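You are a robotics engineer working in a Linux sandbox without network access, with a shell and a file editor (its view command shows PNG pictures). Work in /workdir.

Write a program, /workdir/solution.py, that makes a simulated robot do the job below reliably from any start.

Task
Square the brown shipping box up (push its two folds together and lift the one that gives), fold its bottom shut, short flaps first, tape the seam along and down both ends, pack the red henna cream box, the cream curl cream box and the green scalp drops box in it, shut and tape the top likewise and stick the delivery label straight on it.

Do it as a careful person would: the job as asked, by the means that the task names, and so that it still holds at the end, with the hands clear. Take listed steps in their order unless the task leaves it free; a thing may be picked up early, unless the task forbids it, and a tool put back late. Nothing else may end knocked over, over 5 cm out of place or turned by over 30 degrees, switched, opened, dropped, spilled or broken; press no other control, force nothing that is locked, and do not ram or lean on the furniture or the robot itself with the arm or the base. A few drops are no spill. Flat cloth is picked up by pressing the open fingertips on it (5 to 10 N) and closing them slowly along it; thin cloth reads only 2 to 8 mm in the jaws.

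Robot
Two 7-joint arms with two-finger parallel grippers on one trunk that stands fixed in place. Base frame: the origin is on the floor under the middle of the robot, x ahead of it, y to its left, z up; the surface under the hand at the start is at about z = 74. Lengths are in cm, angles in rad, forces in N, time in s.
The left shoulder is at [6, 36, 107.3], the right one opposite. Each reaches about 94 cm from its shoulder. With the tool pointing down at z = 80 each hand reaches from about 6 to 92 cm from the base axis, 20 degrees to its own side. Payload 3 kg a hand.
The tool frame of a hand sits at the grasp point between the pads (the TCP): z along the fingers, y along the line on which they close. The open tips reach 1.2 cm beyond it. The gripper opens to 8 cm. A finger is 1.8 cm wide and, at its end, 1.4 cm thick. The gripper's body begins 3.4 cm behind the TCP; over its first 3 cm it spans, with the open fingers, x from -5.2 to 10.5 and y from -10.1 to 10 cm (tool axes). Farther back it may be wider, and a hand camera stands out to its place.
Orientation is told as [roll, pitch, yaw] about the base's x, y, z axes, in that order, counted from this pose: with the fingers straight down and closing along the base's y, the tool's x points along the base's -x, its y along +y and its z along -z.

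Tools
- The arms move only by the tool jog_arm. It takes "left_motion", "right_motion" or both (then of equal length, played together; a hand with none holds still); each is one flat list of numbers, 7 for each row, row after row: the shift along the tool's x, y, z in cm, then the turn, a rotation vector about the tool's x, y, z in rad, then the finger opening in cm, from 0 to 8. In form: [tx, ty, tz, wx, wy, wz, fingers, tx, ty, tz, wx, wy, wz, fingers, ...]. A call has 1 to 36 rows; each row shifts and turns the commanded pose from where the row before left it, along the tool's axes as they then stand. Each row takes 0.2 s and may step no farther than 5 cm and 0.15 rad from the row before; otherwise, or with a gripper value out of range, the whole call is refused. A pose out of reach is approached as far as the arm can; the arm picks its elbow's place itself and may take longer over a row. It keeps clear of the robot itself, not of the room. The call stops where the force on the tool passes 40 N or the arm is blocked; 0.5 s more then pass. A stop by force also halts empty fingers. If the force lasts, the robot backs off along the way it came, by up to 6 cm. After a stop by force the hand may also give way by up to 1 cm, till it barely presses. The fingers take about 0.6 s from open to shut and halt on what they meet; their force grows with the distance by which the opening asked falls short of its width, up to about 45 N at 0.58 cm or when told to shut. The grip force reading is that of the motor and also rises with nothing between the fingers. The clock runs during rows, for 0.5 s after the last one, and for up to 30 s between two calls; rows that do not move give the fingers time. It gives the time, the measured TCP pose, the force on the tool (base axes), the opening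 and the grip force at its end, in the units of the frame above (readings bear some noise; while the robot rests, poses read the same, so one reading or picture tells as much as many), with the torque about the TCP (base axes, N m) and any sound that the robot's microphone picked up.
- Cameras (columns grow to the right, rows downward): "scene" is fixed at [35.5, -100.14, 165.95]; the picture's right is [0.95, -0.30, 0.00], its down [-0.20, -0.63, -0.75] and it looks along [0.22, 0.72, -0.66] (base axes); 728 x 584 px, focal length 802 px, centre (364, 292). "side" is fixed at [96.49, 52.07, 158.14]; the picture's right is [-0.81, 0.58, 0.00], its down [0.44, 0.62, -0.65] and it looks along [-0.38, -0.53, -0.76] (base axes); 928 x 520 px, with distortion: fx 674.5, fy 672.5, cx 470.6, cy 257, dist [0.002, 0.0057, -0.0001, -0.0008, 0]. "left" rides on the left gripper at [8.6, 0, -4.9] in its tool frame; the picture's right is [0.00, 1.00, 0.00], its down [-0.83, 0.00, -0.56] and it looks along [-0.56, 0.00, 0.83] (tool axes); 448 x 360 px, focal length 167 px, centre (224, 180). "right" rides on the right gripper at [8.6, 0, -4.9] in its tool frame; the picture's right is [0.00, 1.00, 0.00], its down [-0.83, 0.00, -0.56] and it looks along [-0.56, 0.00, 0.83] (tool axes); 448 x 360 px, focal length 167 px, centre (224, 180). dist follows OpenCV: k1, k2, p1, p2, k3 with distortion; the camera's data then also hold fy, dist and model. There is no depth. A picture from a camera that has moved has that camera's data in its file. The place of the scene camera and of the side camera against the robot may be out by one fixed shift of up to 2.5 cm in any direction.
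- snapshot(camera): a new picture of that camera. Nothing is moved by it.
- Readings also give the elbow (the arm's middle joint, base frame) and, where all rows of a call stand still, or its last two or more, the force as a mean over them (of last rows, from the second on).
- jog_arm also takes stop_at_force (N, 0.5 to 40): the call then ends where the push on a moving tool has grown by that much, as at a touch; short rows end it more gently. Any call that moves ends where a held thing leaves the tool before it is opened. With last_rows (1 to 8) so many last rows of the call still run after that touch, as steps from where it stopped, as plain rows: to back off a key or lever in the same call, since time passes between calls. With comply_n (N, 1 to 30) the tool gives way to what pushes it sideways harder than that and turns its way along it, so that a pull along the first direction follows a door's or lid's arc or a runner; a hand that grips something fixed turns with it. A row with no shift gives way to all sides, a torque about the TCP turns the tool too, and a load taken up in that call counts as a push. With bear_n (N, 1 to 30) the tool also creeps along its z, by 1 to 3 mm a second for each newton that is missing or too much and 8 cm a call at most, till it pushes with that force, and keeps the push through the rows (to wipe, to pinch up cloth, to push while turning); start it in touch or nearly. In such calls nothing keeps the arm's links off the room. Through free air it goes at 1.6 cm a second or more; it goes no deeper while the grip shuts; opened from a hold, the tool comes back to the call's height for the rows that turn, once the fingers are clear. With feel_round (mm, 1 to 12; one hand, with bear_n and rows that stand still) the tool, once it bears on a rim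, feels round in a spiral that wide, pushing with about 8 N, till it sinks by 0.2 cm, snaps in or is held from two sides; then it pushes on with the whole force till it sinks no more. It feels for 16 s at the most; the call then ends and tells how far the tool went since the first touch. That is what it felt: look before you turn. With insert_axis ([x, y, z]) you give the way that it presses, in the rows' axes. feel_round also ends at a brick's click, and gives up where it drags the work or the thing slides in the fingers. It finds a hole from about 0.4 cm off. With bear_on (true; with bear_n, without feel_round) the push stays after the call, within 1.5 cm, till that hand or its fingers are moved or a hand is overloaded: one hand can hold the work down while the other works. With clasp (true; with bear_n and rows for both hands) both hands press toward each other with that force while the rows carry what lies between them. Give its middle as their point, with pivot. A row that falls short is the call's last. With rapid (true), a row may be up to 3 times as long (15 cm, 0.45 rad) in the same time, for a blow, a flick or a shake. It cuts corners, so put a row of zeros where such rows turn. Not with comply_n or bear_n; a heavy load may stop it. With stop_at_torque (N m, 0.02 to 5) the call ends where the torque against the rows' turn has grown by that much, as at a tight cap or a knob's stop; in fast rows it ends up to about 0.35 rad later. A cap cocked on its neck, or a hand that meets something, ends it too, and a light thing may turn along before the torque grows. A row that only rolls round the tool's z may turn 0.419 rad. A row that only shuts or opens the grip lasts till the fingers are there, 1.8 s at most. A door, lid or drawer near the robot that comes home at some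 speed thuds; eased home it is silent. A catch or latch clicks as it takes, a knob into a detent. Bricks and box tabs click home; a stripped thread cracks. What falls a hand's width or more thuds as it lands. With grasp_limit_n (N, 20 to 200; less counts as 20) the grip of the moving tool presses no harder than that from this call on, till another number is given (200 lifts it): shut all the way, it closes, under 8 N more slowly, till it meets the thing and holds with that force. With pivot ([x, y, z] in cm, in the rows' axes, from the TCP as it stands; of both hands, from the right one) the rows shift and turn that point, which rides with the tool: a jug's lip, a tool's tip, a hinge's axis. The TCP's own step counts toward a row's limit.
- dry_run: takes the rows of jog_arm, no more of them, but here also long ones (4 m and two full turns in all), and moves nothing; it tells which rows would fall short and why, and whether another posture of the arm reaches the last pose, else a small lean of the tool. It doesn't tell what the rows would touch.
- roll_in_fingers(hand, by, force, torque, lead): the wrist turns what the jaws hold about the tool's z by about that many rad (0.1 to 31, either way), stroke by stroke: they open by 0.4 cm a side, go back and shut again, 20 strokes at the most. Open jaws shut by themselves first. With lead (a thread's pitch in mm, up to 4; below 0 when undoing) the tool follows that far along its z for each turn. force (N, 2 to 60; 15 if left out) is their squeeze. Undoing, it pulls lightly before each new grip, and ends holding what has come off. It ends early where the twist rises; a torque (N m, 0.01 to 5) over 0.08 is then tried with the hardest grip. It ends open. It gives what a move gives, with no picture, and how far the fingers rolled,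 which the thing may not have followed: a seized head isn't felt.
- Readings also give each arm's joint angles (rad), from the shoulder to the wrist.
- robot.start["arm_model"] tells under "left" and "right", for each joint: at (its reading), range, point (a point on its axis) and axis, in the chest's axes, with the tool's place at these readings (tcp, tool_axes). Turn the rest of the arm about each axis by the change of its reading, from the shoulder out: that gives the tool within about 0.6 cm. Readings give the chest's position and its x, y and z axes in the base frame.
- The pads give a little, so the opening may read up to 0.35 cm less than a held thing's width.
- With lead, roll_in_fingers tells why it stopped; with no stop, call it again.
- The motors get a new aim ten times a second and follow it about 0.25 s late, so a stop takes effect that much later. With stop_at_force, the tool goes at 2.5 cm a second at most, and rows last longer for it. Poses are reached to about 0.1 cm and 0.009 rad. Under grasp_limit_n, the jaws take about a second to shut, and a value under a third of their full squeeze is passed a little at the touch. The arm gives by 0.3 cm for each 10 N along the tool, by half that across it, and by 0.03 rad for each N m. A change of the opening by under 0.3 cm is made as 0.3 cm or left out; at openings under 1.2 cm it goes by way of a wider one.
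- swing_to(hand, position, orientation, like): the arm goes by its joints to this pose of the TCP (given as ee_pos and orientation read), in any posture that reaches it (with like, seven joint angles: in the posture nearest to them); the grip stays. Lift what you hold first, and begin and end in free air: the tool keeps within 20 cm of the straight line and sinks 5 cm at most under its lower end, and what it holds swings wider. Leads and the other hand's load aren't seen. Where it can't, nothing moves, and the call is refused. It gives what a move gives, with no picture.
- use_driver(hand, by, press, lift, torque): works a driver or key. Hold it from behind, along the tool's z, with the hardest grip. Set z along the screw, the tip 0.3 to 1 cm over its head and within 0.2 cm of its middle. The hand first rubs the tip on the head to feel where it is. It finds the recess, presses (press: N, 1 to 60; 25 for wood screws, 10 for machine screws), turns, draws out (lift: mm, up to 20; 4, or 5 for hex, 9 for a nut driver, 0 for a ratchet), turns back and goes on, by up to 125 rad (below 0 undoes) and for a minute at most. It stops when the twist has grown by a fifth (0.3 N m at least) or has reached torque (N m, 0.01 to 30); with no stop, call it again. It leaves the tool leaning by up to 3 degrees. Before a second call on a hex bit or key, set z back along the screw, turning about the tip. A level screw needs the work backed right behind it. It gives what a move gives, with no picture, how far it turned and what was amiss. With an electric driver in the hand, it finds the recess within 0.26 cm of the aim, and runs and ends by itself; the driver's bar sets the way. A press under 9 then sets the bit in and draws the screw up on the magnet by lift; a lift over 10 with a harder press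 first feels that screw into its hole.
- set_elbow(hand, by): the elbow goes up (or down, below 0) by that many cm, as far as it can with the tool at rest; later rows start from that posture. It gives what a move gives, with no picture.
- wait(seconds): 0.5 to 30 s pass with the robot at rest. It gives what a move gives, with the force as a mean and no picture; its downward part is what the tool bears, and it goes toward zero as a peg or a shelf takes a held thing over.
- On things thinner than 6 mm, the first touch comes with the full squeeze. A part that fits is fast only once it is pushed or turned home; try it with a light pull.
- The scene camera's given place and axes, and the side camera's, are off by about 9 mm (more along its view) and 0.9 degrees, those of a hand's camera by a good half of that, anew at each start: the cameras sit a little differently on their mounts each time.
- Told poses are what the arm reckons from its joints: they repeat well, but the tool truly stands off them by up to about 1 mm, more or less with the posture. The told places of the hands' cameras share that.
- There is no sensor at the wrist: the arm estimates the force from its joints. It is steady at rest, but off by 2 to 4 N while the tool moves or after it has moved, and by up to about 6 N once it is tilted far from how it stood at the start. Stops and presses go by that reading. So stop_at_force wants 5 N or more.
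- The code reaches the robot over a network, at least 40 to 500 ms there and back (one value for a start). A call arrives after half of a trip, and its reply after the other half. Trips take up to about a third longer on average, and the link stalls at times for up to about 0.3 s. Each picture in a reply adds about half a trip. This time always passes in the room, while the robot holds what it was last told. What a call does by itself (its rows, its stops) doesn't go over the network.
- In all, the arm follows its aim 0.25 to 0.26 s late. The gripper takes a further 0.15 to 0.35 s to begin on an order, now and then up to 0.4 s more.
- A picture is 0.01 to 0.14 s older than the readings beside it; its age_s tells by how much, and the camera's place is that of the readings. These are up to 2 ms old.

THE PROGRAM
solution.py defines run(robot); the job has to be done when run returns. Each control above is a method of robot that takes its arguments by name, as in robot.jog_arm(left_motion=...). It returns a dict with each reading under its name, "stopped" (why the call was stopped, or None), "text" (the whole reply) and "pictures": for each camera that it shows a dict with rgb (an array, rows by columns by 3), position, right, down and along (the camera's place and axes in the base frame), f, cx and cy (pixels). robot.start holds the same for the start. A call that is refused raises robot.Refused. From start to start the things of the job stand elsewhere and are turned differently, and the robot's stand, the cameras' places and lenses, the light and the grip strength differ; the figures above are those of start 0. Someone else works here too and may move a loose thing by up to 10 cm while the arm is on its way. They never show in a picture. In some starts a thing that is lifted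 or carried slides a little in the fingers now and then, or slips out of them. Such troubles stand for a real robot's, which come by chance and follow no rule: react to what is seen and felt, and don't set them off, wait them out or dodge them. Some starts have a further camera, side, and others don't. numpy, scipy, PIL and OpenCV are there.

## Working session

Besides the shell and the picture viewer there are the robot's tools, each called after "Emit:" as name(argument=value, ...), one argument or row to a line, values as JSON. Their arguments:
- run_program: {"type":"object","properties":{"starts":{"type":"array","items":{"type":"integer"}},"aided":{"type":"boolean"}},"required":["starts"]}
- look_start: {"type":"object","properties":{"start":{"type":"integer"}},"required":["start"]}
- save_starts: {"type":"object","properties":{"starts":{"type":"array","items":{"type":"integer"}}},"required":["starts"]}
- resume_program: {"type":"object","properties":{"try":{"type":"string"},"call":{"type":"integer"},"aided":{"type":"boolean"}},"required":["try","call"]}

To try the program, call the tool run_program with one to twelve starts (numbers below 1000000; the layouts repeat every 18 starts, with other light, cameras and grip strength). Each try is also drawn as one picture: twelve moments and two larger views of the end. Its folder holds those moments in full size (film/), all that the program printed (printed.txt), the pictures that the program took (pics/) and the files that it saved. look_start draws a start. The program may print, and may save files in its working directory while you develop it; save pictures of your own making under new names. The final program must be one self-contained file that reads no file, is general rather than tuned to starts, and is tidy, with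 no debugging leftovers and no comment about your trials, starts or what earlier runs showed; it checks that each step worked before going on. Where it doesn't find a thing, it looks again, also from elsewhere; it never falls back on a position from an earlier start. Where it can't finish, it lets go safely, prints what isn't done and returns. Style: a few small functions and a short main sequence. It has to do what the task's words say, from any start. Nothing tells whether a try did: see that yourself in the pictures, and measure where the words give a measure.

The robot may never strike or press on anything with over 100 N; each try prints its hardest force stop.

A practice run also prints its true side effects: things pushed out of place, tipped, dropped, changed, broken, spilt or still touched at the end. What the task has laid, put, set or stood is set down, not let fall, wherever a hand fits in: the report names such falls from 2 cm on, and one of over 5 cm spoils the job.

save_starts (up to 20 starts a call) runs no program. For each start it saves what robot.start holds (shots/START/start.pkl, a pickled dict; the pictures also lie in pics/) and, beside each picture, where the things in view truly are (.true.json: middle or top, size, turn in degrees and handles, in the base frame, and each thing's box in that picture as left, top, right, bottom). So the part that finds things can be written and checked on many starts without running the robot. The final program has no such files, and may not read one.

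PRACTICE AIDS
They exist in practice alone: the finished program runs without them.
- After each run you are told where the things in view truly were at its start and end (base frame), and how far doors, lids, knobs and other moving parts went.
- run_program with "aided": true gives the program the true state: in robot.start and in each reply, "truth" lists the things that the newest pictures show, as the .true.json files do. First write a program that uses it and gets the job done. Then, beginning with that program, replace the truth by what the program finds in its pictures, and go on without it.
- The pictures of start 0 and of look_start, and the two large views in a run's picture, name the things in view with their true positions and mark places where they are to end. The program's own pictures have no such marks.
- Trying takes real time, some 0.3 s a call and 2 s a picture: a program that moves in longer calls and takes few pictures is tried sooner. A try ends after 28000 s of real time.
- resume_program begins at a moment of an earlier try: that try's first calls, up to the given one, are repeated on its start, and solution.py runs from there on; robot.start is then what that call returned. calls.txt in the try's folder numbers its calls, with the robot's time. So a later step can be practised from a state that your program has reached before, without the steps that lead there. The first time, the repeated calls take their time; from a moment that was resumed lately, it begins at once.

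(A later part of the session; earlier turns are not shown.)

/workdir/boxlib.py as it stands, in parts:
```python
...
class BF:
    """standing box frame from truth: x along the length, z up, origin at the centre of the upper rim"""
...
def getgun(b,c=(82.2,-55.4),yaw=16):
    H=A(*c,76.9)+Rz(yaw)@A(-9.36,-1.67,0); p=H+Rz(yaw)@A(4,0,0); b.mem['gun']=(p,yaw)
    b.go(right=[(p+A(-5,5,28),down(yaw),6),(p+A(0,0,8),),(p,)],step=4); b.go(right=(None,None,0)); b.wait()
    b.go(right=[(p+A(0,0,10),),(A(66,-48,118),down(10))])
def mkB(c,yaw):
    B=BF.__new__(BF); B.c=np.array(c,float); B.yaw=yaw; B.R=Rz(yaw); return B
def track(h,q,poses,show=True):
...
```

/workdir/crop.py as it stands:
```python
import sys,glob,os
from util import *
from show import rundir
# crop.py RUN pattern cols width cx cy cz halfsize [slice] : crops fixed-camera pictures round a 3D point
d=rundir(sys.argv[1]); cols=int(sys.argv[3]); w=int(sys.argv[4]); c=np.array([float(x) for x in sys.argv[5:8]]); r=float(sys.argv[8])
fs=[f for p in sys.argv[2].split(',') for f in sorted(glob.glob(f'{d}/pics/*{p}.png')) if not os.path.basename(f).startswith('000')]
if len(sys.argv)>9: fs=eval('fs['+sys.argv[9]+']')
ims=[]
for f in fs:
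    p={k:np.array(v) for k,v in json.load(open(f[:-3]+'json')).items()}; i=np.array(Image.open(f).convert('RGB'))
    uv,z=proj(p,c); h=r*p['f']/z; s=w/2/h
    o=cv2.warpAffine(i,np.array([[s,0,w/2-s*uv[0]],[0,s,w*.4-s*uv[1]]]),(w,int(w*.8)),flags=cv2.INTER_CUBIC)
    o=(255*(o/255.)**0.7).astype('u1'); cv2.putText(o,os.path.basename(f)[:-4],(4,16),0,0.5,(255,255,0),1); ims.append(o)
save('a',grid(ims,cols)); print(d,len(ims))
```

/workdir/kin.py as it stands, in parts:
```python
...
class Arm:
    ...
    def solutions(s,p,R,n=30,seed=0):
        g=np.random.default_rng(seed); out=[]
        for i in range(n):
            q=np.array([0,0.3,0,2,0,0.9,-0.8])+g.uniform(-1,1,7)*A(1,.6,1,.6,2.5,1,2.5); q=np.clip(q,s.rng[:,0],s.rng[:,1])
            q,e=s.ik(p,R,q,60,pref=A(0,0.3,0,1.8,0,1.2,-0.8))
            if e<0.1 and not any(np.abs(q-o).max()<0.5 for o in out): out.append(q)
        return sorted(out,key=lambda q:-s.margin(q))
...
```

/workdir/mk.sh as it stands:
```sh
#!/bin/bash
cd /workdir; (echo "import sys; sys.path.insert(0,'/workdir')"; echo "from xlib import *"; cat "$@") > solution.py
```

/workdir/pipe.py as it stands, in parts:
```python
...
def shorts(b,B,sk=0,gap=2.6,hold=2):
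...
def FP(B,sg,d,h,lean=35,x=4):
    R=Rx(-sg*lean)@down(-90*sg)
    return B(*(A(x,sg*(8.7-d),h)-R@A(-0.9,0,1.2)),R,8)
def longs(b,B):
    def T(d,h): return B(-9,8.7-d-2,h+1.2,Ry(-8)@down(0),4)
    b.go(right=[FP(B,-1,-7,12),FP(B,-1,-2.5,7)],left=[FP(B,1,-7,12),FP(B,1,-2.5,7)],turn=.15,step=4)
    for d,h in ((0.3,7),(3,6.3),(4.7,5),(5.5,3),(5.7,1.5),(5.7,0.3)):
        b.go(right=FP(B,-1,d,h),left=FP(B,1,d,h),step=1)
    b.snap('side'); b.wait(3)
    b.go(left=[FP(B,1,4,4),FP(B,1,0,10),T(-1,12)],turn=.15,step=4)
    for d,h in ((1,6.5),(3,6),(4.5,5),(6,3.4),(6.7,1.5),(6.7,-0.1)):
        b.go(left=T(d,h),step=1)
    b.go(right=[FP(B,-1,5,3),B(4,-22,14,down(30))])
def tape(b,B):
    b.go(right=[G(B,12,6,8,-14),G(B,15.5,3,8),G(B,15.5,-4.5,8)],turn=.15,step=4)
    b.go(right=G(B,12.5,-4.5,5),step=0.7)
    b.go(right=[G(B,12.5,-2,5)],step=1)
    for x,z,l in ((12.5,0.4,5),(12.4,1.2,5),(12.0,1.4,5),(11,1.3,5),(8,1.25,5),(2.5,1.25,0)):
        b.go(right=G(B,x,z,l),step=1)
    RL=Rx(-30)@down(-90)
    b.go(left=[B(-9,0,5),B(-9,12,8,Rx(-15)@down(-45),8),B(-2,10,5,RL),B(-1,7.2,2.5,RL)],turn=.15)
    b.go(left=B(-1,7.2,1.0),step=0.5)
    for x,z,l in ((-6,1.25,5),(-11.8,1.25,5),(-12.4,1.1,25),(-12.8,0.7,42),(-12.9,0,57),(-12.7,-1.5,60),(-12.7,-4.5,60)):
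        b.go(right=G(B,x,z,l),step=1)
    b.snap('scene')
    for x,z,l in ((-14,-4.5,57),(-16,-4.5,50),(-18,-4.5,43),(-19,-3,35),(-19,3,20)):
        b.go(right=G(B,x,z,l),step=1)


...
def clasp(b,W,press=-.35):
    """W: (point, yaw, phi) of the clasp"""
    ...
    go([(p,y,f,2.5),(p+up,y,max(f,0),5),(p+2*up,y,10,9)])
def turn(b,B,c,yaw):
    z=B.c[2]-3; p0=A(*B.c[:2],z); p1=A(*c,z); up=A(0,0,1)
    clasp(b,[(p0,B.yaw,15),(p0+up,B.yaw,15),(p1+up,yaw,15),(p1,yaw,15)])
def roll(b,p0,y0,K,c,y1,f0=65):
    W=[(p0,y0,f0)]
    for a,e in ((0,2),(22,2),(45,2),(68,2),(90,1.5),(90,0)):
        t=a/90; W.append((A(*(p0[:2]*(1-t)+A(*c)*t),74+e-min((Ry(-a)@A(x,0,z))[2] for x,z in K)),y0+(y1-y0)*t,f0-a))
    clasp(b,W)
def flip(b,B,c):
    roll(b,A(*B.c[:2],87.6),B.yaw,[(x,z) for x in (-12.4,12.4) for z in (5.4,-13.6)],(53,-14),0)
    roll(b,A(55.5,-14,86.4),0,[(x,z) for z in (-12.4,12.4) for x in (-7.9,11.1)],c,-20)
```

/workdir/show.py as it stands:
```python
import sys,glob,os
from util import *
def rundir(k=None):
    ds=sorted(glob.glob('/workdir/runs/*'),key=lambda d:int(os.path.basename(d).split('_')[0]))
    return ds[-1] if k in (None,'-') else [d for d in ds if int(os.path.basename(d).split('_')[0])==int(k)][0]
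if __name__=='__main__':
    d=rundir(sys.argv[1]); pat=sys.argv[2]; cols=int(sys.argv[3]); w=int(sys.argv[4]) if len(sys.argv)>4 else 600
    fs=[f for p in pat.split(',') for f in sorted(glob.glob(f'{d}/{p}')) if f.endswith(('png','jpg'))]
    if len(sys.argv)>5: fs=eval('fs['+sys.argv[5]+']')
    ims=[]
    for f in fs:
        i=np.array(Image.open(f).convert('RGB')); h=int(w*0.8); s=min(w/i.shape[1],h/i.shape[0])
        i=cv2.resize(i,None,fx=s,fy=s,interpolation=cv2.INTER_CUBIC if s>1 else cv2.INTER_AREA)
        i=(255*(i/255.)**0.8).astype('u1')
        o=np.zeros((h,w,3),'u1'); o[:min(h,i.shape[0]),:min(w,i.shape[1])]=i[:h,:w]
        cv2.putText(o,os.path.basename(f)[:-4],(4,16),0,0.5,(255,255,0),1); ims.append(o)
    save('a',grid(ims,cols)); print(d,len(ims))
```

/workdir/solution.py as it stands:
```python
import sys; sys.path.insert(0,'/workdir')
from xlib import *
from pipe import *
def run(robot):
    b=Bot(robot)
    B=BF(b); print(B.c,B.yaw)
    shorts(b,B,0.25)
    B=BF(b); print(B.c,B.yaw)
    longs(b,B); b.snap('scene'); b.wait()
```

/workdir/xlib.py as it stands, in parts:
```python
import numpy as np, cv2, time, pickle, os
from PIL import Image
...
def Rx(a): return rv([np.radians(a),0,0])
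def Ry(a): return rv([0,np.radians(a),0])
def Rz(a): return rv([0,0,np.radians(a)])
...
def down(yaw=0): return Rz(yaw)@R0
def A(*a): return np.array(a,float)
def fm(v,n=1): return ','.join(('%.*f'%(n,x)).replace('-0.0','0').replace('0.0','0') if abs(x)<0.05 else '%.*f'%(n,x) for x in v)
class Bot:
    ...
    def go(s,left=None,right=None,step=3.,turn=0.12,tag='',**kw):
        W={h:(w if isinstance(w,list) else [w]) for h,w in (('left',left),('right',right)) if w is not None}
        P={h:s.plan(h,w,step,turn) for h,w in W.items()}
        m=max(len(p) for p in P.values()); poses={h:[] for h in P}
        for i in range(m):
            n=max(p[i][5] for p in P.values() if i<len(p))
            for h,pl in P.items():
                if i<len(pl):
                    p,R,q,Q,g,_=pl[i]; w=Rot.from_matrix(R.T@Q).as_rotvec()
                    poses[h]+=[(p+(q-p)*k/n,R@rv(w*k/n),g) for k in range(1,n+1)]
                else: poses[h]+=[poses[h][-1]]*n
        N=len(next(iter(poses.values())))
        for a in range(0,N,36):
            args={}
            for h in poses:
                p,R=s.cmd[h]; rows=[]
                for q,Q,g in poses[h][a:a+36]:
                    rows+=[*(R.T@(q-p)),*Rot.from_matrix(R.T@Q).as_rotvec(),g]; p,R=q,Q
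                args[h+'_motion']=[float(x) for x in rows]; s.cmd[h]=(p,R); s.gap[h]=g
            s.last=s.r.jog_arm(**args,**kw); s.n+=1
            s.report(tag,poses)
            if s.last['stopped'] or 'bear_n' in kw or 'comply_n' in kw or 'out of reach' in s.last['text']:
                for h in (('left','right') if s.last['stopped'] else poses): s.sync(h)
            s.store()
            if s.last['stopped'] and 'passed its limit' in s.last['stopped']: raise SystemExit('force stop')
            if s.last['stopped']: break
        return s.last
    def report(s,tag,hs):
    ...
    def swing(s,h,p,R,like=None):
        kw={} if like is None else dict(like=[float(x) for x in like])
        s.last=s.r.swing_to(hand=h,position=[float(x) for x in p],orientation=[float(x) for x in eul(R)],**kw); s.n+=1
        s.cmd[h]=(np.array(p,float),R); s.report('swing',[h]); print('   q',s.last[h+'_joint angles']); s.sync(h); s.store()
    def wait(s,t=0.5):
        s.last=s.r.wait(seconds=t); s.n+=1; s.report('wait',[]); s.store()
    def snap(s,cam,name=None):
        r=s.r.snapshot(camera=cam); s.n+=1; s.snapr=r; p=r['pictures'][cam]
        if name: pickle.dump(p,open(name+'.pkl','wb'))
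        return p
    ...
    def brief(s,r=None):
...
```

Emit:
resume_program(
  try="029_start5",
  call=35,
  aided=true,
)

```text
start 5: the program ran to its end; ended at 130 s after 24 calls; force stops 0; side effects: order carton back bottom is still touched; order carton front bottom is still touched; picture: runs/034_start5/film.png
truly, at the start (base frame, cm): brown shipping box middle [61.1, -17.3, 74.2], turned -90.0 degrees; red henna cream box middle [50.0, 9.5, 75.8], turned 6.0 degrees; brown shipping box inside top [56.6, -17.3, 82.8], turned -90.0 degrees; cream curl cream box middle [69.6, 15.2, 75.9], turned 118.0 degrees; green scalp drops box middle [64.3, 30.7, 75.8], turned 115.0 degrees; delivery label middle [85.9, 1.9, 81.5], turned -88.0 degrees; brown shipping box left bottom flap middle [52.0, -13.9, 74.9], turned to 0.0 degrees (shut 90.0, open 0.0); brown shipping box front bottom flap middle [51.7, -17.4, 74.2], turned to 0.0 degrees (shut 90.0, open 0.0); brown shipping box left wall middle [61.0, -13.8, 74.9], turned to 2.0 degrees (shut 90.0, open 0.0); brown shipping box back bottom flap middle [51.8, -34.4, 75.2], turned to 0.0 degrees (shut 90.0, open 0.0); brown shipping box left top flap middle [70.0, -13.7, 74.9], turned to 0.0 degrees (shut 90.0, open 0.0); brown shipping box back wall middle [61.2, -34.3, 75.2], turned to 178.0 degrees (shut 90.0, open 0.0); brown shipping box front top flap middle [70.5, -17.2, 74.2], turned to 0.0 degrees (shut 90.0, open 0.0); brown shipping box right bottom flap middle [52.2, -37.9, 74.5], turned to -0.0 degrees (shut 90.0, open 0.0); brown shipping box right wall middle [61.2, -37.8, 74.5], turned to 2.0 degrees (shut 90.0, open 0.0); brown shipping box back top flap middle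 [70.6, -34.2, 75.2], turned to 0.0 degrees (shut 90.0, open 0.0)
truly, at the end (base frame, cm): brown shipping box middle [50.4, -19.9, 87.6], turned -25.0 degrees; red henna cream box middle [41.7, 13.4, 75.8], turned -53.0 degrees; brown shipping box inside top [54.1, -12.0, 92.1], turned -25.0 degrees; cream curl cream box middle [69.6, 15.2, 75.9], turned 118.0 degrees; green scalp drops box middle [64.3, 30.7, 75.8], turned 115.0 degrees; delivery label middle [85.9, 1.9, 81.5], turned -88.0 degrees; brown shipping box left bottom flap middle [47.2, -9.0, 92.3], turned to 90.0 degrees (shut 90.0, open 0.0); brown shipping box left wall middle [43.3, -7.0, 87.6], turned to 87.7 degrees (shut 90.0, open 0.0); brown shipping box front bottom flap middle [52.2, -16.0, 92.7], turned to 90.3 degrees (shut 90.0, open 0.0); brown shipping box back bottom flap middle [56.5, -8.4, 92.7], turned to 90.3 degrees (shut 90.0, open 0.0); brown shipping box left top flap middle [43.3, -7.0, 78.7], turned to -0.0 degrees (shut 90.0, open 0.0); brown shipping box right bottom flap middle [61.6, -15.4, 92.3], turned to 90.7 degrees (shut 90.0, open 0.0); brown shipping box front top flap middle [50.5, -19.8, 78.3], turned to 1.7 degrees (shut 90.0, open 0.0); brown shipping box right wall middle [65.4, -17.3, 87.6], turned to 87.7 degrees (shut 90.0, open 0.0); brown shipping box right top flap middle [65.4, -17.3, 78.7], turned to -0.0 degrees (shut 90.0, open 0.0)
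truly, parts that move: brown shipping box left bottom flap turns from 90 (shut) to 0 (open) degrees: 0 at the start, 0 to 122.9 on the way, 90 at the end; brown shipping box front bottom flap turns from 90 (shut) to 0 (open) degrees: 0 at the start, -5.4 to 90.3 on the way, 90.3 at the end; brown shipping box left wall turns from 90 (shut) to 0 (open) degrees: 2 at the start, 2 to 88 on the way, 87.7 at the end; brown shipping box back bottom flap turns from 90 (shut) to 0 (open) degrees: 0 at the start, -8.4 to 90.3 on the way, 90.3 at the end; brown shipping box left top flap turns from 90 (shut) to 0 (open) degrees: 0 at the start, 0 to 0 on the way, -0 at the end; brown shipping box back wall turns from 90 (shut) to 0 (open) degrees: 178 at the start, 92 to 178 on the way, 92.3 at the end; brown shipping box front top flap turns from 90 (shut) to 0 (open) degrees: 0 at the start, 0 to 1.9 on the way, 1.7 at the end; brown shipping box right bottom flap turns from 90 (shut) to 0 (open) degrees: -0 at the start, -0 to 141.9 on the way, 90.7 at the end
t  || W=87.3 bb=-7 lb=123 rb=142 B 49.8,-19.6,87.7 y-25 t90
#40  |l 40.2,-8.0,105.1 e -0.1,0,0 a0 F -1,-3,1 g8.0 |r 70.0,-16.1,105.0 e 0.1,-0.1,-0.1 a0 F -0,0,-1 g8.0  || W=87.7 bb=-7 lb=89 rb=93 B 50.5,-19.7,87.6 y-25 t90
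[ 54.45 -12.    92.65] -25.0
#41  |l 63.5,-2.2,100.1 e 0.1,0,0 a0 F -1,-1,2 g8.0 |r 52.8,-25.2,100.0 e 0,-0.1,-0.1 a0 F 0,1,2 g8.0  || W=87.7 bb=-7 lb=89 rb=93 B 50.5,-19.7,87.6 y-25 t90
#42  |l 62.2,-4.7,100.1 e 0,0.1,0 a0 F -1,1,2 g8.0 |r 53.9,-22.7,100.1 e 0,-0.1,0 a0 F -2,-1,1 g8.0  || W=87.7 fb=4 lb=89 rb=93 B 50.4,-19.9,87.6 y-25 t90
#43  |l 61.3,-7.0,99.5 e 0.2,0.3,0.1 a0 F 2,4,4 g8.0 |r 55.1,-20.4,99.4 e 0,-0.2,0 a0 F -3,-4,3 g8.0  || W=87.7 bb=24 fb=25 lb=89 rb=93 B 50.5,-19.7,87.6 y-25 t90
#44  |l 60.5,-8.7,98.4 e 0.1,0.1,0.2 a0 F -0,3,6 g8.0 |r 55.8,-18.7,98.2 e 0,-0.1,0.1 a0 F -2,-3,5 g8.0  || W=87.7 bb=43 fb=44 lb=89 rb=93 B 50.5,-19.7,87.6 y-25 t90
#45  |l 60.0,-9.7,96.6 e 0,-0.2,0.5 a0 F -0,-2,12 g7.9 |r 56.3,-17.8,96.5 e 0.1,0.1,0.3 a0 F 0,2,11 g8.0  || W=87.7 bb=62 fb=64 lb=89 rb=93 B 50.5,-19.8,87.6 y-25 t90
#46  |l 59.8,-9.9,95.1 e -0.1,-0.2,0.5 a0 F -3,-6,10 g8.0 |r 56.4,-17.6,94.9 e 0.2,0.1,0.3 a0 F 2,4,10 g8.0  || W=87.7 bb=81 fb=84 lb=90 rb=93 B 50.4,-19.8,87.6 y-25 t90
#47  |l 59.8,-10.0,94.3 e -0.1,-0.3,0.9 a0 F -5,-4,17 g8.0 |r 56.4,-17.6,94.4 e 0.2,0.2,1.0 a0 F 1,5,22 g8.0  || W=87.7 bb=90 fb=90 lb=90 rb=93 B 50.4,-19.8,87.6 y-25 t90
#49 wait  || W=87.7 bb=90 fb=90 lb=90 rb=93 B 50.4,-19.8,87.6 y-25 t90
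#50  |l 49.5,-1.2,105.8 e -0.1,0,0 a0 F 1,-0,0 g4.0  || W=87.7 bb=52 fb=90 ft=2 lb=90 rb=93 B 50.4,-19.9,87.6 y-25 t90
#51  |l 48.7,-3.0,100.2 e 0,0.1,-0.1 a0 F -1,-0,2 g4.0  || W=87.7 bb=52 fb=90 ft=2 lb=90 rb=92 B 50.4,-19.9,87.6 y-25 t90
#52  |l 47.8,-4.8,99.8 e 0,0,0 a0 F 1,-1,2 g4.0  || W=87.7 bb=52 fb=90 ft=2 lb=90 rb=92 B 50.4,-19.9,87.6 y-25 t90
#53  |l 47.2,-6.2,98.8 e 0,0,0 a0 F -0,-2,1 g4.0  || W=87.7 bb=52 fb=90 ft=2 lb=90 rb=92 B 50.4,-19.9,87.6 y-25 t90
#54  |l 46.6,-7.6,97.3 e 0,0,0 a0 F 2,0,2 g4.0  || W=87.7 bb=62 fb=90 ft=2 lb=90 rb=91 B 50.4,-19.9,87.6 y-25 t90
#55  |l 46.3,-8.2,95.4 e 0,0,0 a0 F 0,-0,3 g4.0  || W=87.7 bb=80 fb=90 ft=2 lb=90 rb=91 B 50.4,-19.9,87.6 y-25 t90
#56  |l 46.2,-8.3,94.2 e -0.1,-0.1,0.4 a0 F -4,-0,13 g4.0  || W=87.7 bb=90 fb=90 ft=2 lb=90 rb=91 B 50.4,-19.9,87.6 y-25 t90
#57  |r 48.9,-33.6,106.6 e 0.1,0.1,-0.1 a0 F -0,1,-1 g8.0  || W=87.7 bb=90 fb=90 ft=2 lb=90 rb=91 B 50.4,-19.9,87.6 y-25 t90
#59 wait  || W=87.7 bb=90 fb=90 ft=2 lb=90 rb=91 B 50.4,-19.9,87.6 y-25 t90
```

```bash
cd /workdir; head -8 runs/034_start5/printed.txt; grep -n "" runs/034_start5/calls.txt | sed -n 36,41p | cut -c1-200
```

```text
resumed state at call 35
[ 55.1  -12.    92.65] -25.0
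#36  |l 35.9,-6.0,98.3 e -0.1,0,0 a0 F -2,1,1 g8.0 |r 74.2,-18.0,98.3 e 0,0.1,-0.1 a0 F -0,-0,-1 g8.0  || W=76.2 bb=-4 fb=-5 lb=29 B 49.7,-18.8,87.6 y-25 t90
#37  |l 43.8,-9.5,90.2 e 0.1,0,0.2 a1 F 1,-1,5 g8.0 |r 66.4,-14.5,90.2 e -0.1,0,0.2 a0 F -0,-2,2 g8.0  || W=88.0 bb=-8 lb=113 rb=132 B 49.7,-19.6,87.6 y-24 t90
#38  |l 43.7,-9.5,90.2 e 0.1,0,0.2 a0 F 0,-2,2 g5.2 |r 66.3,-14.4,90.1 e -0.3,0.1,0.1 a0 F -2,2,1 g5.3 stopped in row 3 (left hand): the held thing left the tool || W=87.3 bb=-7 lb=123 rb=142 B 49.8,-19.6,87.6 y-25 t90
#39 wait  || W=87.3 bb=-7 lb=123 rb=142 B 49.8,-19.6,87.7 y-25 t90
#40  |l 40.2,-8.0,105.1 e -0.1,0,0 a0 F -1,-3,1 g8.0 |r 70.0,-16.1,105.0 e 0.1,-0.1,-0.1 a0 F -0,0,-1 g8.0  || W=87.7 bb=-7 lb=89 rb=93 B 50.5,-19.7,87.6 y-25 t90
[ 54.45 -12.    92.65] -25.0
36:36 82.0 s jog_arm
37:37 87.6 s jog_arm
38:38 90.7 s jog_arm
39:39 93.5 s wait
40:40 95.9 s jog_arm
41:41 98.5 s jog_arm
```

View /workdir/runs/034_start5/film.png

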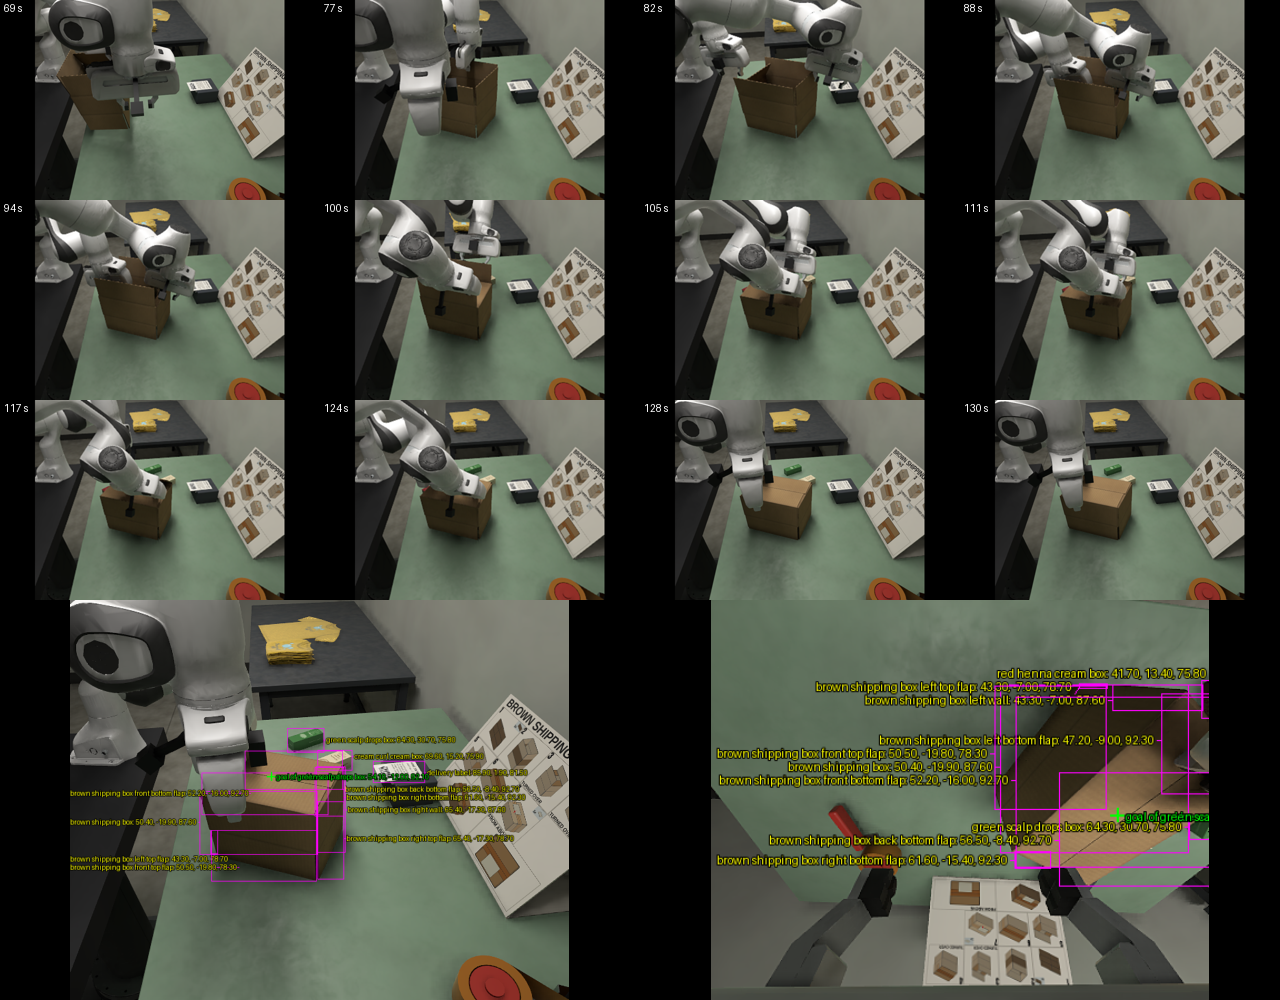

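```bash
cd /workdir
cat > t.py <<'E'
from pipe import *
def RP(sg,p,yaw,a,out=0,tilt=18):
    R=Rz(yaw)@Ry(a-90)@Rx(-sg*(90-tilt))@down(90*sg)
    return (p+Rz(yaw)@A(0,sg*(8.85+out),0)-R[:,2]*1.2,R,5)
for c in ((52,-14),(58,-14)):
 for yaw in (30,15,0,-20):
  for h,sg in (('left',1),('right',-1)):
    W=[RP(sg,A(*c,z),yaw,a) for a,z in ((0,87),(30,91),(60,91),(90,82))]
    S=ARM[h].solutions(W[0][0],W[0][1],14); o=[]
    for q in S[:3]:
        ms,q2=track(h,q,W,False); o.append((min(ms),q,q2))
    o.sort(key=lambda t:-t[0])
    print(c,yaw,h,' | '.join('m%.2f %s > %s'%(m,fm(q),fm(q2)) for m,q,q2 in o[:1]))
E
python3 t.py
```

```text
(52, -14) 30 left 
(52, -14) 30 right m0.94 -0.4,0.8,0.3,2.0,1.1,1.6,-1.1 > -0.2,0.8,0.1,1.8,0.9,1.6,0.5
(52, -14) 15 left m0.19 0.2,0.6,0.4,2.4,2.7,1.3,-1.7 > -0.2,0.7,0.8,2.2,2.2,0.7,0
(52, -14) 15 right m0.77 -0.4,0.6,0.2,2.2,1.4,1.5,-1.2 > -0.2,0.7,0.1,2.0,1.1,1.4,0.4
(52, -14) 0 left m0.60 0.1,0.6,0.4,2.3,2.3,1.2,-1.5 > 0,0.7,0.5,2.1,1.7,0.8,0.4
(52, -14) 0 right m0.53 -0.3,0.5,0.1,2.4,1.7,1.5,-1.4 > -0.2,0.5,0.1,2.3,1.3,1.3,0.3
(52, -14) -20 left m0.90 -0.1,0.8,0.5,2.0,1.7,1.1,-1.2 > 0.1,0.8,0.4,1.8,1.2,1.1,0.6
(52, -14) -20 right m0.27 -0.2,0.4,0.1,2.7,2.1,1.5,-1.5 > -0.2,0.4,0.2,2.5,1.7,1.2,0.2
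(58, -14) 30 left 
(58, -14) 30 right m0.79 -0.5,0.9,0.4,1.7,1.1,1.6,-1.0 > -0.2,0.9,0.1,1.5,0.8,1.6,0.6
(58, -14) 15 left m0.27 0.1,0.6,0.4,2.2,2.6,1.2,-1.6 > -0.2,0.8,0.7,2.0,2.0,0.6,0.1
(58, -14) 15 right m0.96 -0.4,0.7,0.3,2.0,1.3,1.5,-1.1 > -0.2,0.8,0.1,1.8,1.0,1.4,0.5
(58, -14) 0 left m0.70 0,0.7,0.4,2.1,2.2,1.1,-1.4 > 0,0.8,0.5,1.9,1.6,0.8,0.5
(58, -14) 0 right m0.72 -0.4,0.6,0.2,2.3,1.7,1.4,-1.3 > -0.2,0.6,0.1,2.1,1.3,1.3,0.5
(58, -14) -20 left m0.78 -0.1,0.9,0.6,1.8,1.6,1.1,-1.1 > 0.1,0.9,0.4,1.6,1.1,1.1,0.7
(58, -14) -20 right m0.45 -0.2,0.4,0.2,2.5,2.1,1.4,-1.5 > -0.3,0.5,0.2,2.4,1.7,1.1,0.3
```

```bash
cd /workdir; python3 - <<'E'
s=open('/workdir/xlib.py').read()
s=s.replace("""        for a in range(0,N,36):
            args={}""","""        a=0
        while a<N:
            args={}""")
s=s.replace("""            if s.last['stopped']: break
""","""            if s.last['stopped'] and 'held thing' in s.last['stopped']: a+=int(re.search(r'row (\\d+)',s.last['text']).group(1))-1; continue
            if s.last['stopped']: break
            a+=36
""").replace("import numpy as np, cv2,","import re, numpy as np, cv2,")
open('/workdir/xlib.py','w').write(s)
s=open('/workdir/pipe.py').read()
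a=s.index('def longs'); z=s.index('def tape')
s=s[:a]+'''def longs(b,B):
    def go(W,**k): b.go(left=[FP(B,1,*w,x=0) for w in W],right=[FP(B,-1,*w,x=0) for w in W],**k)
    go([(-7,12),(-2.5,7)],turn=.15,step=4)
    go([(0.3,7),(3,6.3),(4.7,5),(5.5,3),(5.7,1.5),(5.7,0.6)],step=1)
    b.wait(3)
    go([(4,4),(0,8),(-6,8)])
def hold(b,B):
    R=Ry(-8)@down(0)
    b.go(left=[B(-9,10,14,R,8),B(-9,0,12),B(-9,0,7)],turn=.15,step=4)
    b.go(left=B(-9,0,0.9),step=1)
'''+s[z:]
s=s.replace("RL=Rx(-30)@down(-90)","RL=Rx(-17)@down(-90)").replace("B(-1,7.2,2.5,RL)","B(-1,7.6,2.5,RL)").replace("B(-1,7.2,1.0)","B(-1,7.6,0.95)")
a=s.index('def turn')
s=s[:a]+'''def turn(b,B,c,yaw):
    z=B.c[2]-3; p0=A(*B.c[:2],z); p1=A(*c,z)
    n0,n1=B.R[:,1],Rz(yaw)[:,1]; k=np.linalg.solve(np.c_[n0,n1][:2],(p1-p0)[:2]); m=p0+k[0]*n0; print('turn',fm(k))
    clasp(b,[(p0,B.yaw,15)]+[(m,y,15) for y in np.linspace(B.yaw,yaw,7)]+[(p1,yaw,15)],press=-.1)
def RP(sg,p,yaw,a,out=0,tilt=17):
    R=Rz(yaw)@Ry(a-90)@Rx(-sg*(90-tilt))@down(90*sg)
    return (p+Rz(yaw)@A(0,sg*(8.85+out),0)-R@A(0.9,0,1.2),R,5)
def roll(b,p0,yaw,K,c,press=-.45):
    def go(L,**k): b.go(left=[RP(1,*w) for w in L],right=[RP(-1,*w) for w in L],**k)
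    go([(p0+A(0,0,3),yaw,0,4),(p0,yaw,0,1.5)],turn=.15)
    go([(p0,yaw,0,press)],step=.5)
    W=[]
    for a,e in ((0,1.5),(15,1.5),(30,1.5),(45,1.5),(60,1.5),(75,1.5),(90,1.5)):
        t=a/90; W.append((A(*(p0[:2]*(1-t)+A(*c)*t),74+e-min((Ry(a)@A(x,0,z))[2] for x,z in K)),yaw,a,press))
    go(W,step=2,turn=.1)
    p=W[-1][0]-A(0,0,1.5)
    go([(p,yaw,90,press)],step=.5)
    go([(p,yaw,90,2),(p+A(0,0,5),yaw,90,4)])
    return p
def flip(b,B,c):
    y=B.yaw; p=A(*B.c[:2],87.6)
    for h,sg in (('left',1),('right',-1)):
        w=RP(sg,p+A(0,0,12),y,30,8); b.swing(h,w[0],w[1],like=[0,.7,.4,2.1,1.9,1.1,-1] if sg>0 else [-.3,.5,.1,2.3,1.7,1.4,-1])
    p=roll(b,p,y,[(x,z) for x in (-12.4,12.4) for z in (5.4,-13.6)],A(*c)+A(2.5,0))
    roll(b,p+Rz(y)@A(-2.5,0,0),y,[(x,z) for z in (-12.4,12.4) for x in (7.9,-11.1)],c)
def putgun(b):
    p,yaw=b.mem['gun']
    b.go(right=[(A(60,-45,118),),(A(66,-48,112),down(10)),(p+A(0,0,10),down(yaw)),(p+A(0,0,1.5),)],turn=.15,step=4)
    b.go(right=(p+A(0,0,.1),),step=.5); b.go(right=[(None,None,6)]*4+[(p+A(0,0,10),),(A(60,-45,105),down(0))])
'''
open('/workdir/pipe.py','w').write(s)
E
cat > e1.py <<'E'
from pipe import *
def run(robot):
    b=Bot(robot); b.verbose=False
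    B=mkB((54.45,-12,92.65),-25)
    b.go(left=[FP(B,1,4,4),FP(B,1,0,8),FP(B,1,-6,8)],right=[FP(B,-1,4,4),FP(B,-1,0,8),FP(B,-1,-6,8)])
    turn(b,B,(55,-15),30)
    B=BF(b); print(b.n,B.c,B.yaw,b.brief())
    b.go(right=(A(60,-45,110),down(0)),turn=.15,step=4)
    hold(b,B); getgun(b)
    b.verbose=True
    tape(b,B); b.snap('scene'); b.snap('side'); b.snap('right'); b.wait()
E
./mk.sh e1.py
cat > t.py <<'E'
from pipe import *; from dry import Dry
for rim in (92.65,84.4):
    b=Dry(); B=mkB((55,-12,rim),-25); shorts(b,B); longs(b,B); b.rep('fold'); turn(b,B,(55,-15),30); b.rep('turn')
    B=mkB((55,-15,rim),30); b.go(right=(A(60,-45,110),down(0))); hold(b,B); b.rep('hold'); getgun(b); tape(b,B); b.rep('tape'); putgun(b); b.rep('put')
E
python3 t.py
```

```text
fold {'left': (0.67, 1, '36,-6,98', '0.6,0,0.4,2.4,-0.1,0.7,-1.0'), 'right': (0.34, 7, '48,-27,101', '0,-0.4,0.1,2.7,0.9,0.7,-1.7'), 'd': (18.5, 2)}
turn -1.8,-1.5
turn {'left': (0.53, 18, '45,2,102', '0.3,-0.2,0.4,2.5,1.6,0.4,-1.7'), 'right': (0.39, 8, '47,-30,102', '0,-0.3,-0.1,2.7,1.0,1.0,-1.8'), 'd': (38.0, 9)}
hold {'right': (1.02, 19, '60,-45,110', '0.1,0,-0.3,2.0,0,1.1,-0.2'), 'd': (24.6, 20), 'left': (0.67, 21, '47,-20,94', '-1.4,-0.8,2.2,1.6,0.6,1.1,1.2')}
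tape {'right': (-216.98, 28, '67,-8,113', '2.9,0.8,2.1,0.1,2.7,1.6,2.1'), 'd': (15.9, 25), 'left': (0.5, 34, '50,-9,95', '-1.6,-0.4,2.4,2.1,0.7,0.6,-0.7')}
put {'right': (-267.49, 48, '78,-58,87', '0.8,-0.8,2.6,0.1,2.9,1.8,1.5'), 'd': (21.0, 49)}
fold {'left': (0.63, 1, '36,-6,90', '0.6,0.2,0.4,2.4,-0.3,0.5,-0.8'), 'right': (0.32, 5, '48,-28,97', '-0.1,-0.3,0.2,2.7,1.1,0.6,-1.9'), 'd': (19.4, 2)}
turn -1.8,-1.5
turn {'left': (0.59, 18, '45,2,94', '-0.2,0.1,0.9,2.4,2.0,0.3,-2.1'), 'right': (0.38, 8, '47,-30,94', '-0.2,-0.1,0.1,2.7,1.2,0.9,-2.0'), 'd': (38.0, 9)}
hold {'right': (1.02, 19, '60,-45,110', '0,0,-0.2,2.0,0,1.1,-0.2'), 'd': (20.5, 20), 'left': (-89.18, 20, '47,-20,96', '0.7,1.1,1.4,0.6,1.8,-0.6,-1.4')}
tape {'right': (0.38, 45, '30,-29,96', '-1.7,0.4,1.2,2.7,0.5,1.6,-0.2'), 'd': (12.7, 25), 'left': (-79.98, 34, '47,-20,89', '0.7,1.3,1.3,0.6,1.8,-0.6,-1.4')}
put {'right': (0.49, 49, '78,-58,77', '-0.8,1.2,0.8,1.2,-0.9,1.1,-0.2'), 'd': (36.1, 50)}
```

```bash
cd /workdir; cat >> pipe.py <<'E'
def home(b,*hs):
    for h in hs: b.swing(h,A(48,25 if h=='left' else -48,108),down(0),like=[.2,0,0,2.2,0,.9,.1])
E
sed -i 's/    b.go(right=(A(60,-45,110),down(0)),turn=.15,step=4)/    home(b,"left","right")/' e1.py; sed -i "s/; print('   q',s.last\[h+'_joint angles'\])/; s.verbose and print('   q',s.last[h+'_joint angles'])/" xlib.py; ./mk.sh e1.py
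```

```text
(no output)
```

Emit:
resume_program(
  try="034_start5",
  call=49,
  aided=true,
)

```text
start 5: the program ran to its end; ended at 207 s after 49 calls; force stops 0; side effects: order carton back bottom is still touched; order gun is still touched; picture: runs/035_start5/film.png
truly, at the start (base frame, cm): brown shipping box middle [61.1, -17.3, 74.2], turned -90.0 degrees; red henna cream box middle [50.0, 9.5, 75.8], turned 6.0 degrees; brown shipping box inside top [56.6, -17.3, 82.8], turned -90.0 degrees; cream curl cream box middle [69.6, 15.2, 75.9], turned 118.0 degrees; green scalp drops box middle [64.3, 30.7, 75.8], turned 115.0 degrees; delivery label middle [85.9, 1.9, 81.5], turned -88.0 degrees; brown shipping box left bottom flap middle [52.0, -13.9, 74.9], turned to 0.0 degrees (shut 90.0, open 0.0); brown shipping box front bottom flap middle [51.7, -17.4, 74.2], turned to 0.0 degrees (shut 90.0, open 0.0); brown shipping box left wall middle [61.0, -13.8, 74.9], turned to 2.0 degrees (shut 90.0, open 0.0); brown shipping box back bottom flap middle [51.8, -34.4, 75.2], turned to 0.0 degrees (shut 90.0, open 0.0); brown shipping box left top flap middle [70.0, -13.7, 74.9], turned to 0.0 degrees (shut 90.0, open 0.0); brown shipping box back wall middle [61.2, -34.3, 75.2], turned to 178.0 degrees (shut 90.0, open 0.0); brown shipping box front top flap middle [70.5, -17.2, 74.2], turned to 0.0 degrees (shut 90.0, open 0.0); brown shipping box right bottom flap middle [52.2, -37.9, 74.5], turned to -0.0 degrees (shut 90.0, open 0.0); brown shipping box right wall middle [61.2, -37.8, 74.5], turned to 2.0 degrees (shut 90.0, open 0.0); brown shipping box back top flap middle [70.6, -34.2, 75.2], turned to 0.0 degrees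 (shut 90.0, open 0.0)
truly, at the end (base frame, cm): brown shipping box middle [57.6, -23.8, 87.6], turned 30.0 degrees; red henna cream box middle [41.7, 13.4, 75.8], turned -53.0 degrees; brown shipping box inside top [53.2, -16.3, 92.1], turned 30.0 degrees; cream curl cream box middle [69.6, 15.2, 75.9], turned 118.0 degrees; green scalp drops box middle [64.3, 30.7, 75.8], turned 115.0 degrees; delivery label middle [85.9, 1.9, 81.5], turned -88.0 degrees; brown shipping box back bottom flap middle [51.5, -12.0, 93.9], turned to 73.4 degrees (shut 90.0, open 0.0); red tape gun middle [37.5, -26.1, 109.7], turned 10.0 degrees; brown shipping box left bottom flap middle [46.7, -20.1, 92.4], turned to 88.9 degrees (shut 90.0, open 0.0); brown shipping box right bottom flap middle [60.2, -12.1, 92.4], turned to 89.3 degrees (shut 90.0, open 0.0); brown shipping box front bottom flap middle [55.8, -20.8, 95.3], turned to 53.1 degrees (shut 90.0, open 0.0); brown shipping box left wall middle [42.9, -22.2, 87.6], turned to 87.9 degrees (shut 90.0, open 0.0); brown shipping box right wall middle [64.0, -10.0, 87.6], turned to 87.9 degrees (shut 90.0, open 0.0); brown shipping box left top flap middle [42.9, -22.2, 78.7], turned to -0.0 degrees (shut 90.0, open 0.0); brown shipping box right top flap middle [64.1, -10.0, 78.7], turned to -0.0 degrees (shut 90.0, open 0.0); brown shipping box front top flap middle [57.5, -23.6, 78.3], turned to 1.9 degrees (shut 90.0, open 0.0)
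truly, parts that move: brown shipping box left bottom flap turns from 90 (shut) to 0 (open) degrees: 0 at the start, 0 to 122.9 on the way, 88.9 at the end; brown shipping box front bottom flap turns from 90 (shut) to 0 (open) degrees: 0 at the start, -5.4 to 90.3 on the way, 53.1 at the end; brown shipping box left wall turns from 90 (shut) to 0 (open) degrees: 2 at the start, 2 to 88 on the way, 87.9 at the end; brown shipping box back bottom flap turns from 90 (shut) to 0 (open) degrees: 0 at the start, -8.4 to 90.3 on the way, 73.4 at the end; brown shipping box left top flap turns from 90 (shut) to 0 (open) degrees: 0 at the start, 0 to 0 on the way, -0 at the end; brown shipping box back wall turns from 90 (shut) to 0 (open) degrees: 178 at the start, 92 to 178 on the way, 92 at the end; brown shipping box front top flap turns from 90 (shut) to 0 (open) degrees: 0 at the start, 0 to 1.9 on the way, 1.9 at the end; brown shipping box right bottom flap turns from 90 (shut) to 0 (open) degrees: -0 at the start, -0 to 141.9 on the way, 89.3 at the end
8,110.3 e 0.2,0.1,0 a2 F 3,0,-9 g2.2  || W=87.7 bb=90 fb=90 lb=90 rb=90 B 57.4,-23.7,87.7 y30 t90
#74  |r 65.9,-8.8,112.9 e 0.2,0.1,0.1 a2 F 4,0,-8 g2.2  || W=87.7 bb=90 fb=90 lb=90 rb=90 B 57.4,-23.6,87.6 y30 t90
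#75  |r 65.7,-8.9,113.5 e 0.1,0,0 a0 F 1,-1,-9 g2.2  || W=87.7 bb=90 fb=90 lb=90 rb=90 B 57.4,-23.6,87.6 y30 t90
#76  |r 65.4,-9.1,113.8 e 0.1,0,0 a0 F -0,-2,-8 g2.2  || W=87.7 bb=90 fb=90 lb=90 rb=90 B 57.4,-23.6,87.6 y30 t90
#77  |r 64.6,-9.6,114.0 e 0.2,0.1,0.3 a2 F 3,3,-3 g2.2  || W=87.7 bb=90 fb=90 lb=90 rb=90 B 57.4,-23.6,87.6 y30 t90
#78  |r 61.9,-11.0,114.0 e 0.1,0.1,0.4 a1 F 2,0,5 g2.2  || W=87.7 bb=90 fb=90 lb=90 rb=90 B 57.4,-23.6,87.6 y30 t90
#79  |r 58.6,-12.9,113.8 e 0.1,0.1,0.4 a1 F 2,-0,4 g2.2  || W=87.7 bb=90 fb=90 lb=90 rb=90 B 57.4,-23.6,87.6 y30 t90
#80  |l 48.6,-9.9,95.1 e -0.1,0,0 a0 F -1,-3,2 g8.0  || W=87.7 bb=87 fb=90 lb=90 rb=90 B 57.4,-23.6,87.6 y30 t90
#81  |l 48.6,-9.9,94.3 e -0.1,0,0.7 a0 F -1,-0,15 g8.0  || W=87.7 bb=87 fb=90 lb=90 rb=90 B 57.4,-23.7,87.6 y30 t90
#82  |r 49.8,-18.1,114.0 e 0.1,0.1,0.4 a1 F 3,0,6 g2.2  || W=87.7 bb=87 fb=90 lb=90 rb=90 B 57.5,-23.7,87.6 y30 t90
#83  |r 44.8,-20.9,114.0 e 0.1,0.2,0.4 a1 F 1,-1,7 g2.2  || W=87.7 bb=87 fb=90 lb=90 rb=90 B 57.5,-23.7,87.6 y30 t90
#84  |r 38.3,-24.6,113.1 e 0.1,0.1,0.3 a2 F 1,-0,5 g2.2  || W=87.7 bb=85 fb=90 lb=90 rb=90 B 57.5,-23.7,87.6 y30 t90
#85  |r 33.3,-27.5,110.3 e 0.1,0.1,0.2 a3 F 2,-1,4 g2.2  || W=87.7 bb=84 fb=90 lb=90 rb=90 B 57.5,-23.7,87.6 y30 t90
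#86  |r 29.8,-29.5,106.2 e 0.1,0.2,0.1 a3 F -0,-1,4 g2.2  || W=87.7 bb=85 fb=90 lb=90 rb=90 B 57.5,-23.7,87.6 y30 t90
#87  |r 29.4,-29.8,104.0 e 0.1,0.1,0.1 a3 F -1,-1,5 g2.4  || W=87.7 bb=86 fb=90 lb=90 rb=90 B 57.5,-23.7,87.6 y30 t90
#88  |r 29.4,-29.8,101.1 e 0.1,0.1,0.2 a4 F -0,-2,6 g2.7  || W=87.7 bb=86 fb=90 lb=90 rb=90 B 57.5,-23.7,87.6 y30 t90
#90  |r 28.9,-30.1,101.7 e 0.2,0.2,0.1 a4 F 1,-0,2 g2.8  || W=87.7 bb=86 fb=90 lb=90 rb=90 B 57.5,-23.7,87.6 y30 t90
#91  |r 28.7,-30.3,103.4 e 0.2,0.1,0.2 a4 F 2,-1,4 g2.8  || W=87.7 bb=86 fb=90 lb=90 rb=90 B 57.5,-23.7,87.6 y30 t90
#92  |r 28.6,-30.3,104.9 e 0.1,0.1,0.2 a5 F 3,-0,6 g2.9  || W=87.7 bb=84 fb=90 lb=90 rb=90 B 57.5,-23.7,87.6 y30 t90
#93  |r 29.7,-29.7,107.4 e 0,0,-0.2 a0 F -2,-2,-8 g2.3  || W=88.0 bb=73 fb=53 lb=89 rb=89 B 57.6,-23.8,87.6 y30 t90
#94  |r 34.0,-27.2,115.0 e 0,0.1,-0.1 a0 F -1,-1,-9 g2.2  || W=88.0 bb=73 fb=53 lb=89 rb=89 B 57.6,-23.8,87.6 y30 t90
#98 wait  || W=87.9 bb=73 fb=53 ft=2 lb=89 rb=89 B 57.6,-23.8,87.6 y30 t90
```

```bash
cd /workdir; head -14 runs/035_start5/printed.txt | cut -c1-200; grep -n heard runs/035_start5/printed.txt | cut -c1-220; python3 crop.py 35 scene,side 3 480 52 -18 92 25
```

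```text
resumed state at call 49
turn -1.2,-2.2
61 [ 53.4  -16.    92.65] 30.0 || W=87.7 bb=52 fb=52 lb=89 rb=89 B 57.4,-23.7,87.6 y30 t90
#70  |r 68.0,-37.9,118.1 e 0.6,-30.0,10.1 a64 F -1,-1,-6 g2.2 right hand out of reach, approached as far as the arm can: row 6 (row 6: the arm is stretched; short by 2.0 cm and 0.14 rad) || W=87.7 bb=
#71  |r 66.3,-14.6,109.9 e 0.1,0.1,-0.1 a1 F 1,-1,-9 g2.2  || W=87.7 bb=90 fb=90 lb=90 rb=90 B 57.4,-23.6,87.6 y30 t90
#72  |r 65.9,-8.8,107.8 e 0.2,0.1,0 a2 F 4,-0,-8 g2.2  || W=87.7 bb=90 fb=90 lb=90 rb=90 B 57.4,-23.6,87.7 y30 t90
#73  |r 65.9,-8.8,110.3 e 0.2,0.1,0 a2 F 3,0,-9 g2.2  || W=87.7 bb=90 fb=90 lb=90 rb=90 B 57.4,-23.7,87.7 y30 t90
#74  |r 65.9,-8.8,112.9 e 0.2,0.1,0.1 a2 F 4,0,-8 g2.2  || W=87.7 bb=90 fb=90 lb=90 rb=90 B 57.4,-23.6,87.6 y30 t90
#75  |r 65.7,-8.9,113.5 e 0.1,0,0 a0 F 1,-1,-9 g2.2  || W=87.7 bb=90 fb=90 lb=90 rb=90 B 57.4,-23.6,87.6 y30 t90
#76  |r 65.4,-9.1,113.8 e 0.1,0,0 a0 F -0,-2,-8 g2.2  || W=87.7 bb=90 fb=90 lb=90 rb=90 B 57.4,-23.6,87.6 y30 t90
#77  |r 64.6,-9.6,114.0 e 0.2,0.1,0.3 a2 F 3,3,-3 g2.2  || W=87.7 bb=90 fb=90 lb=90 rb=90 B 57.4,-23.6,87.6 y30 t90
#78  |r 61.9,-11.0,114.0 e 0.1,0.1,0.4 a1 F 2,0,5 g2.2  || W=87.7 bb=90 fb=90 lb=90 rb=90 B 57.4,-23.6,87.6 y30 t90
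#79  |r 58.6,-12.9,113.8 e 0.1,0.1,0.4 a1 F 2,-0,4 g2.2  || W=87.7 bb=90 fb=90 lb=90 rb=90 B 57.4,-23.6,87.6 y30 t90
#80  |l 48.6,-9.9,95.1 e -0.1,0,0 a0 F -1,-3,2 g8.0  || W=87.7 bb=87 fb=90 lb=90 rb=90 B 57.4,-23.6,87.6 y30 t90
/workdir/runs/035_start5 3
```

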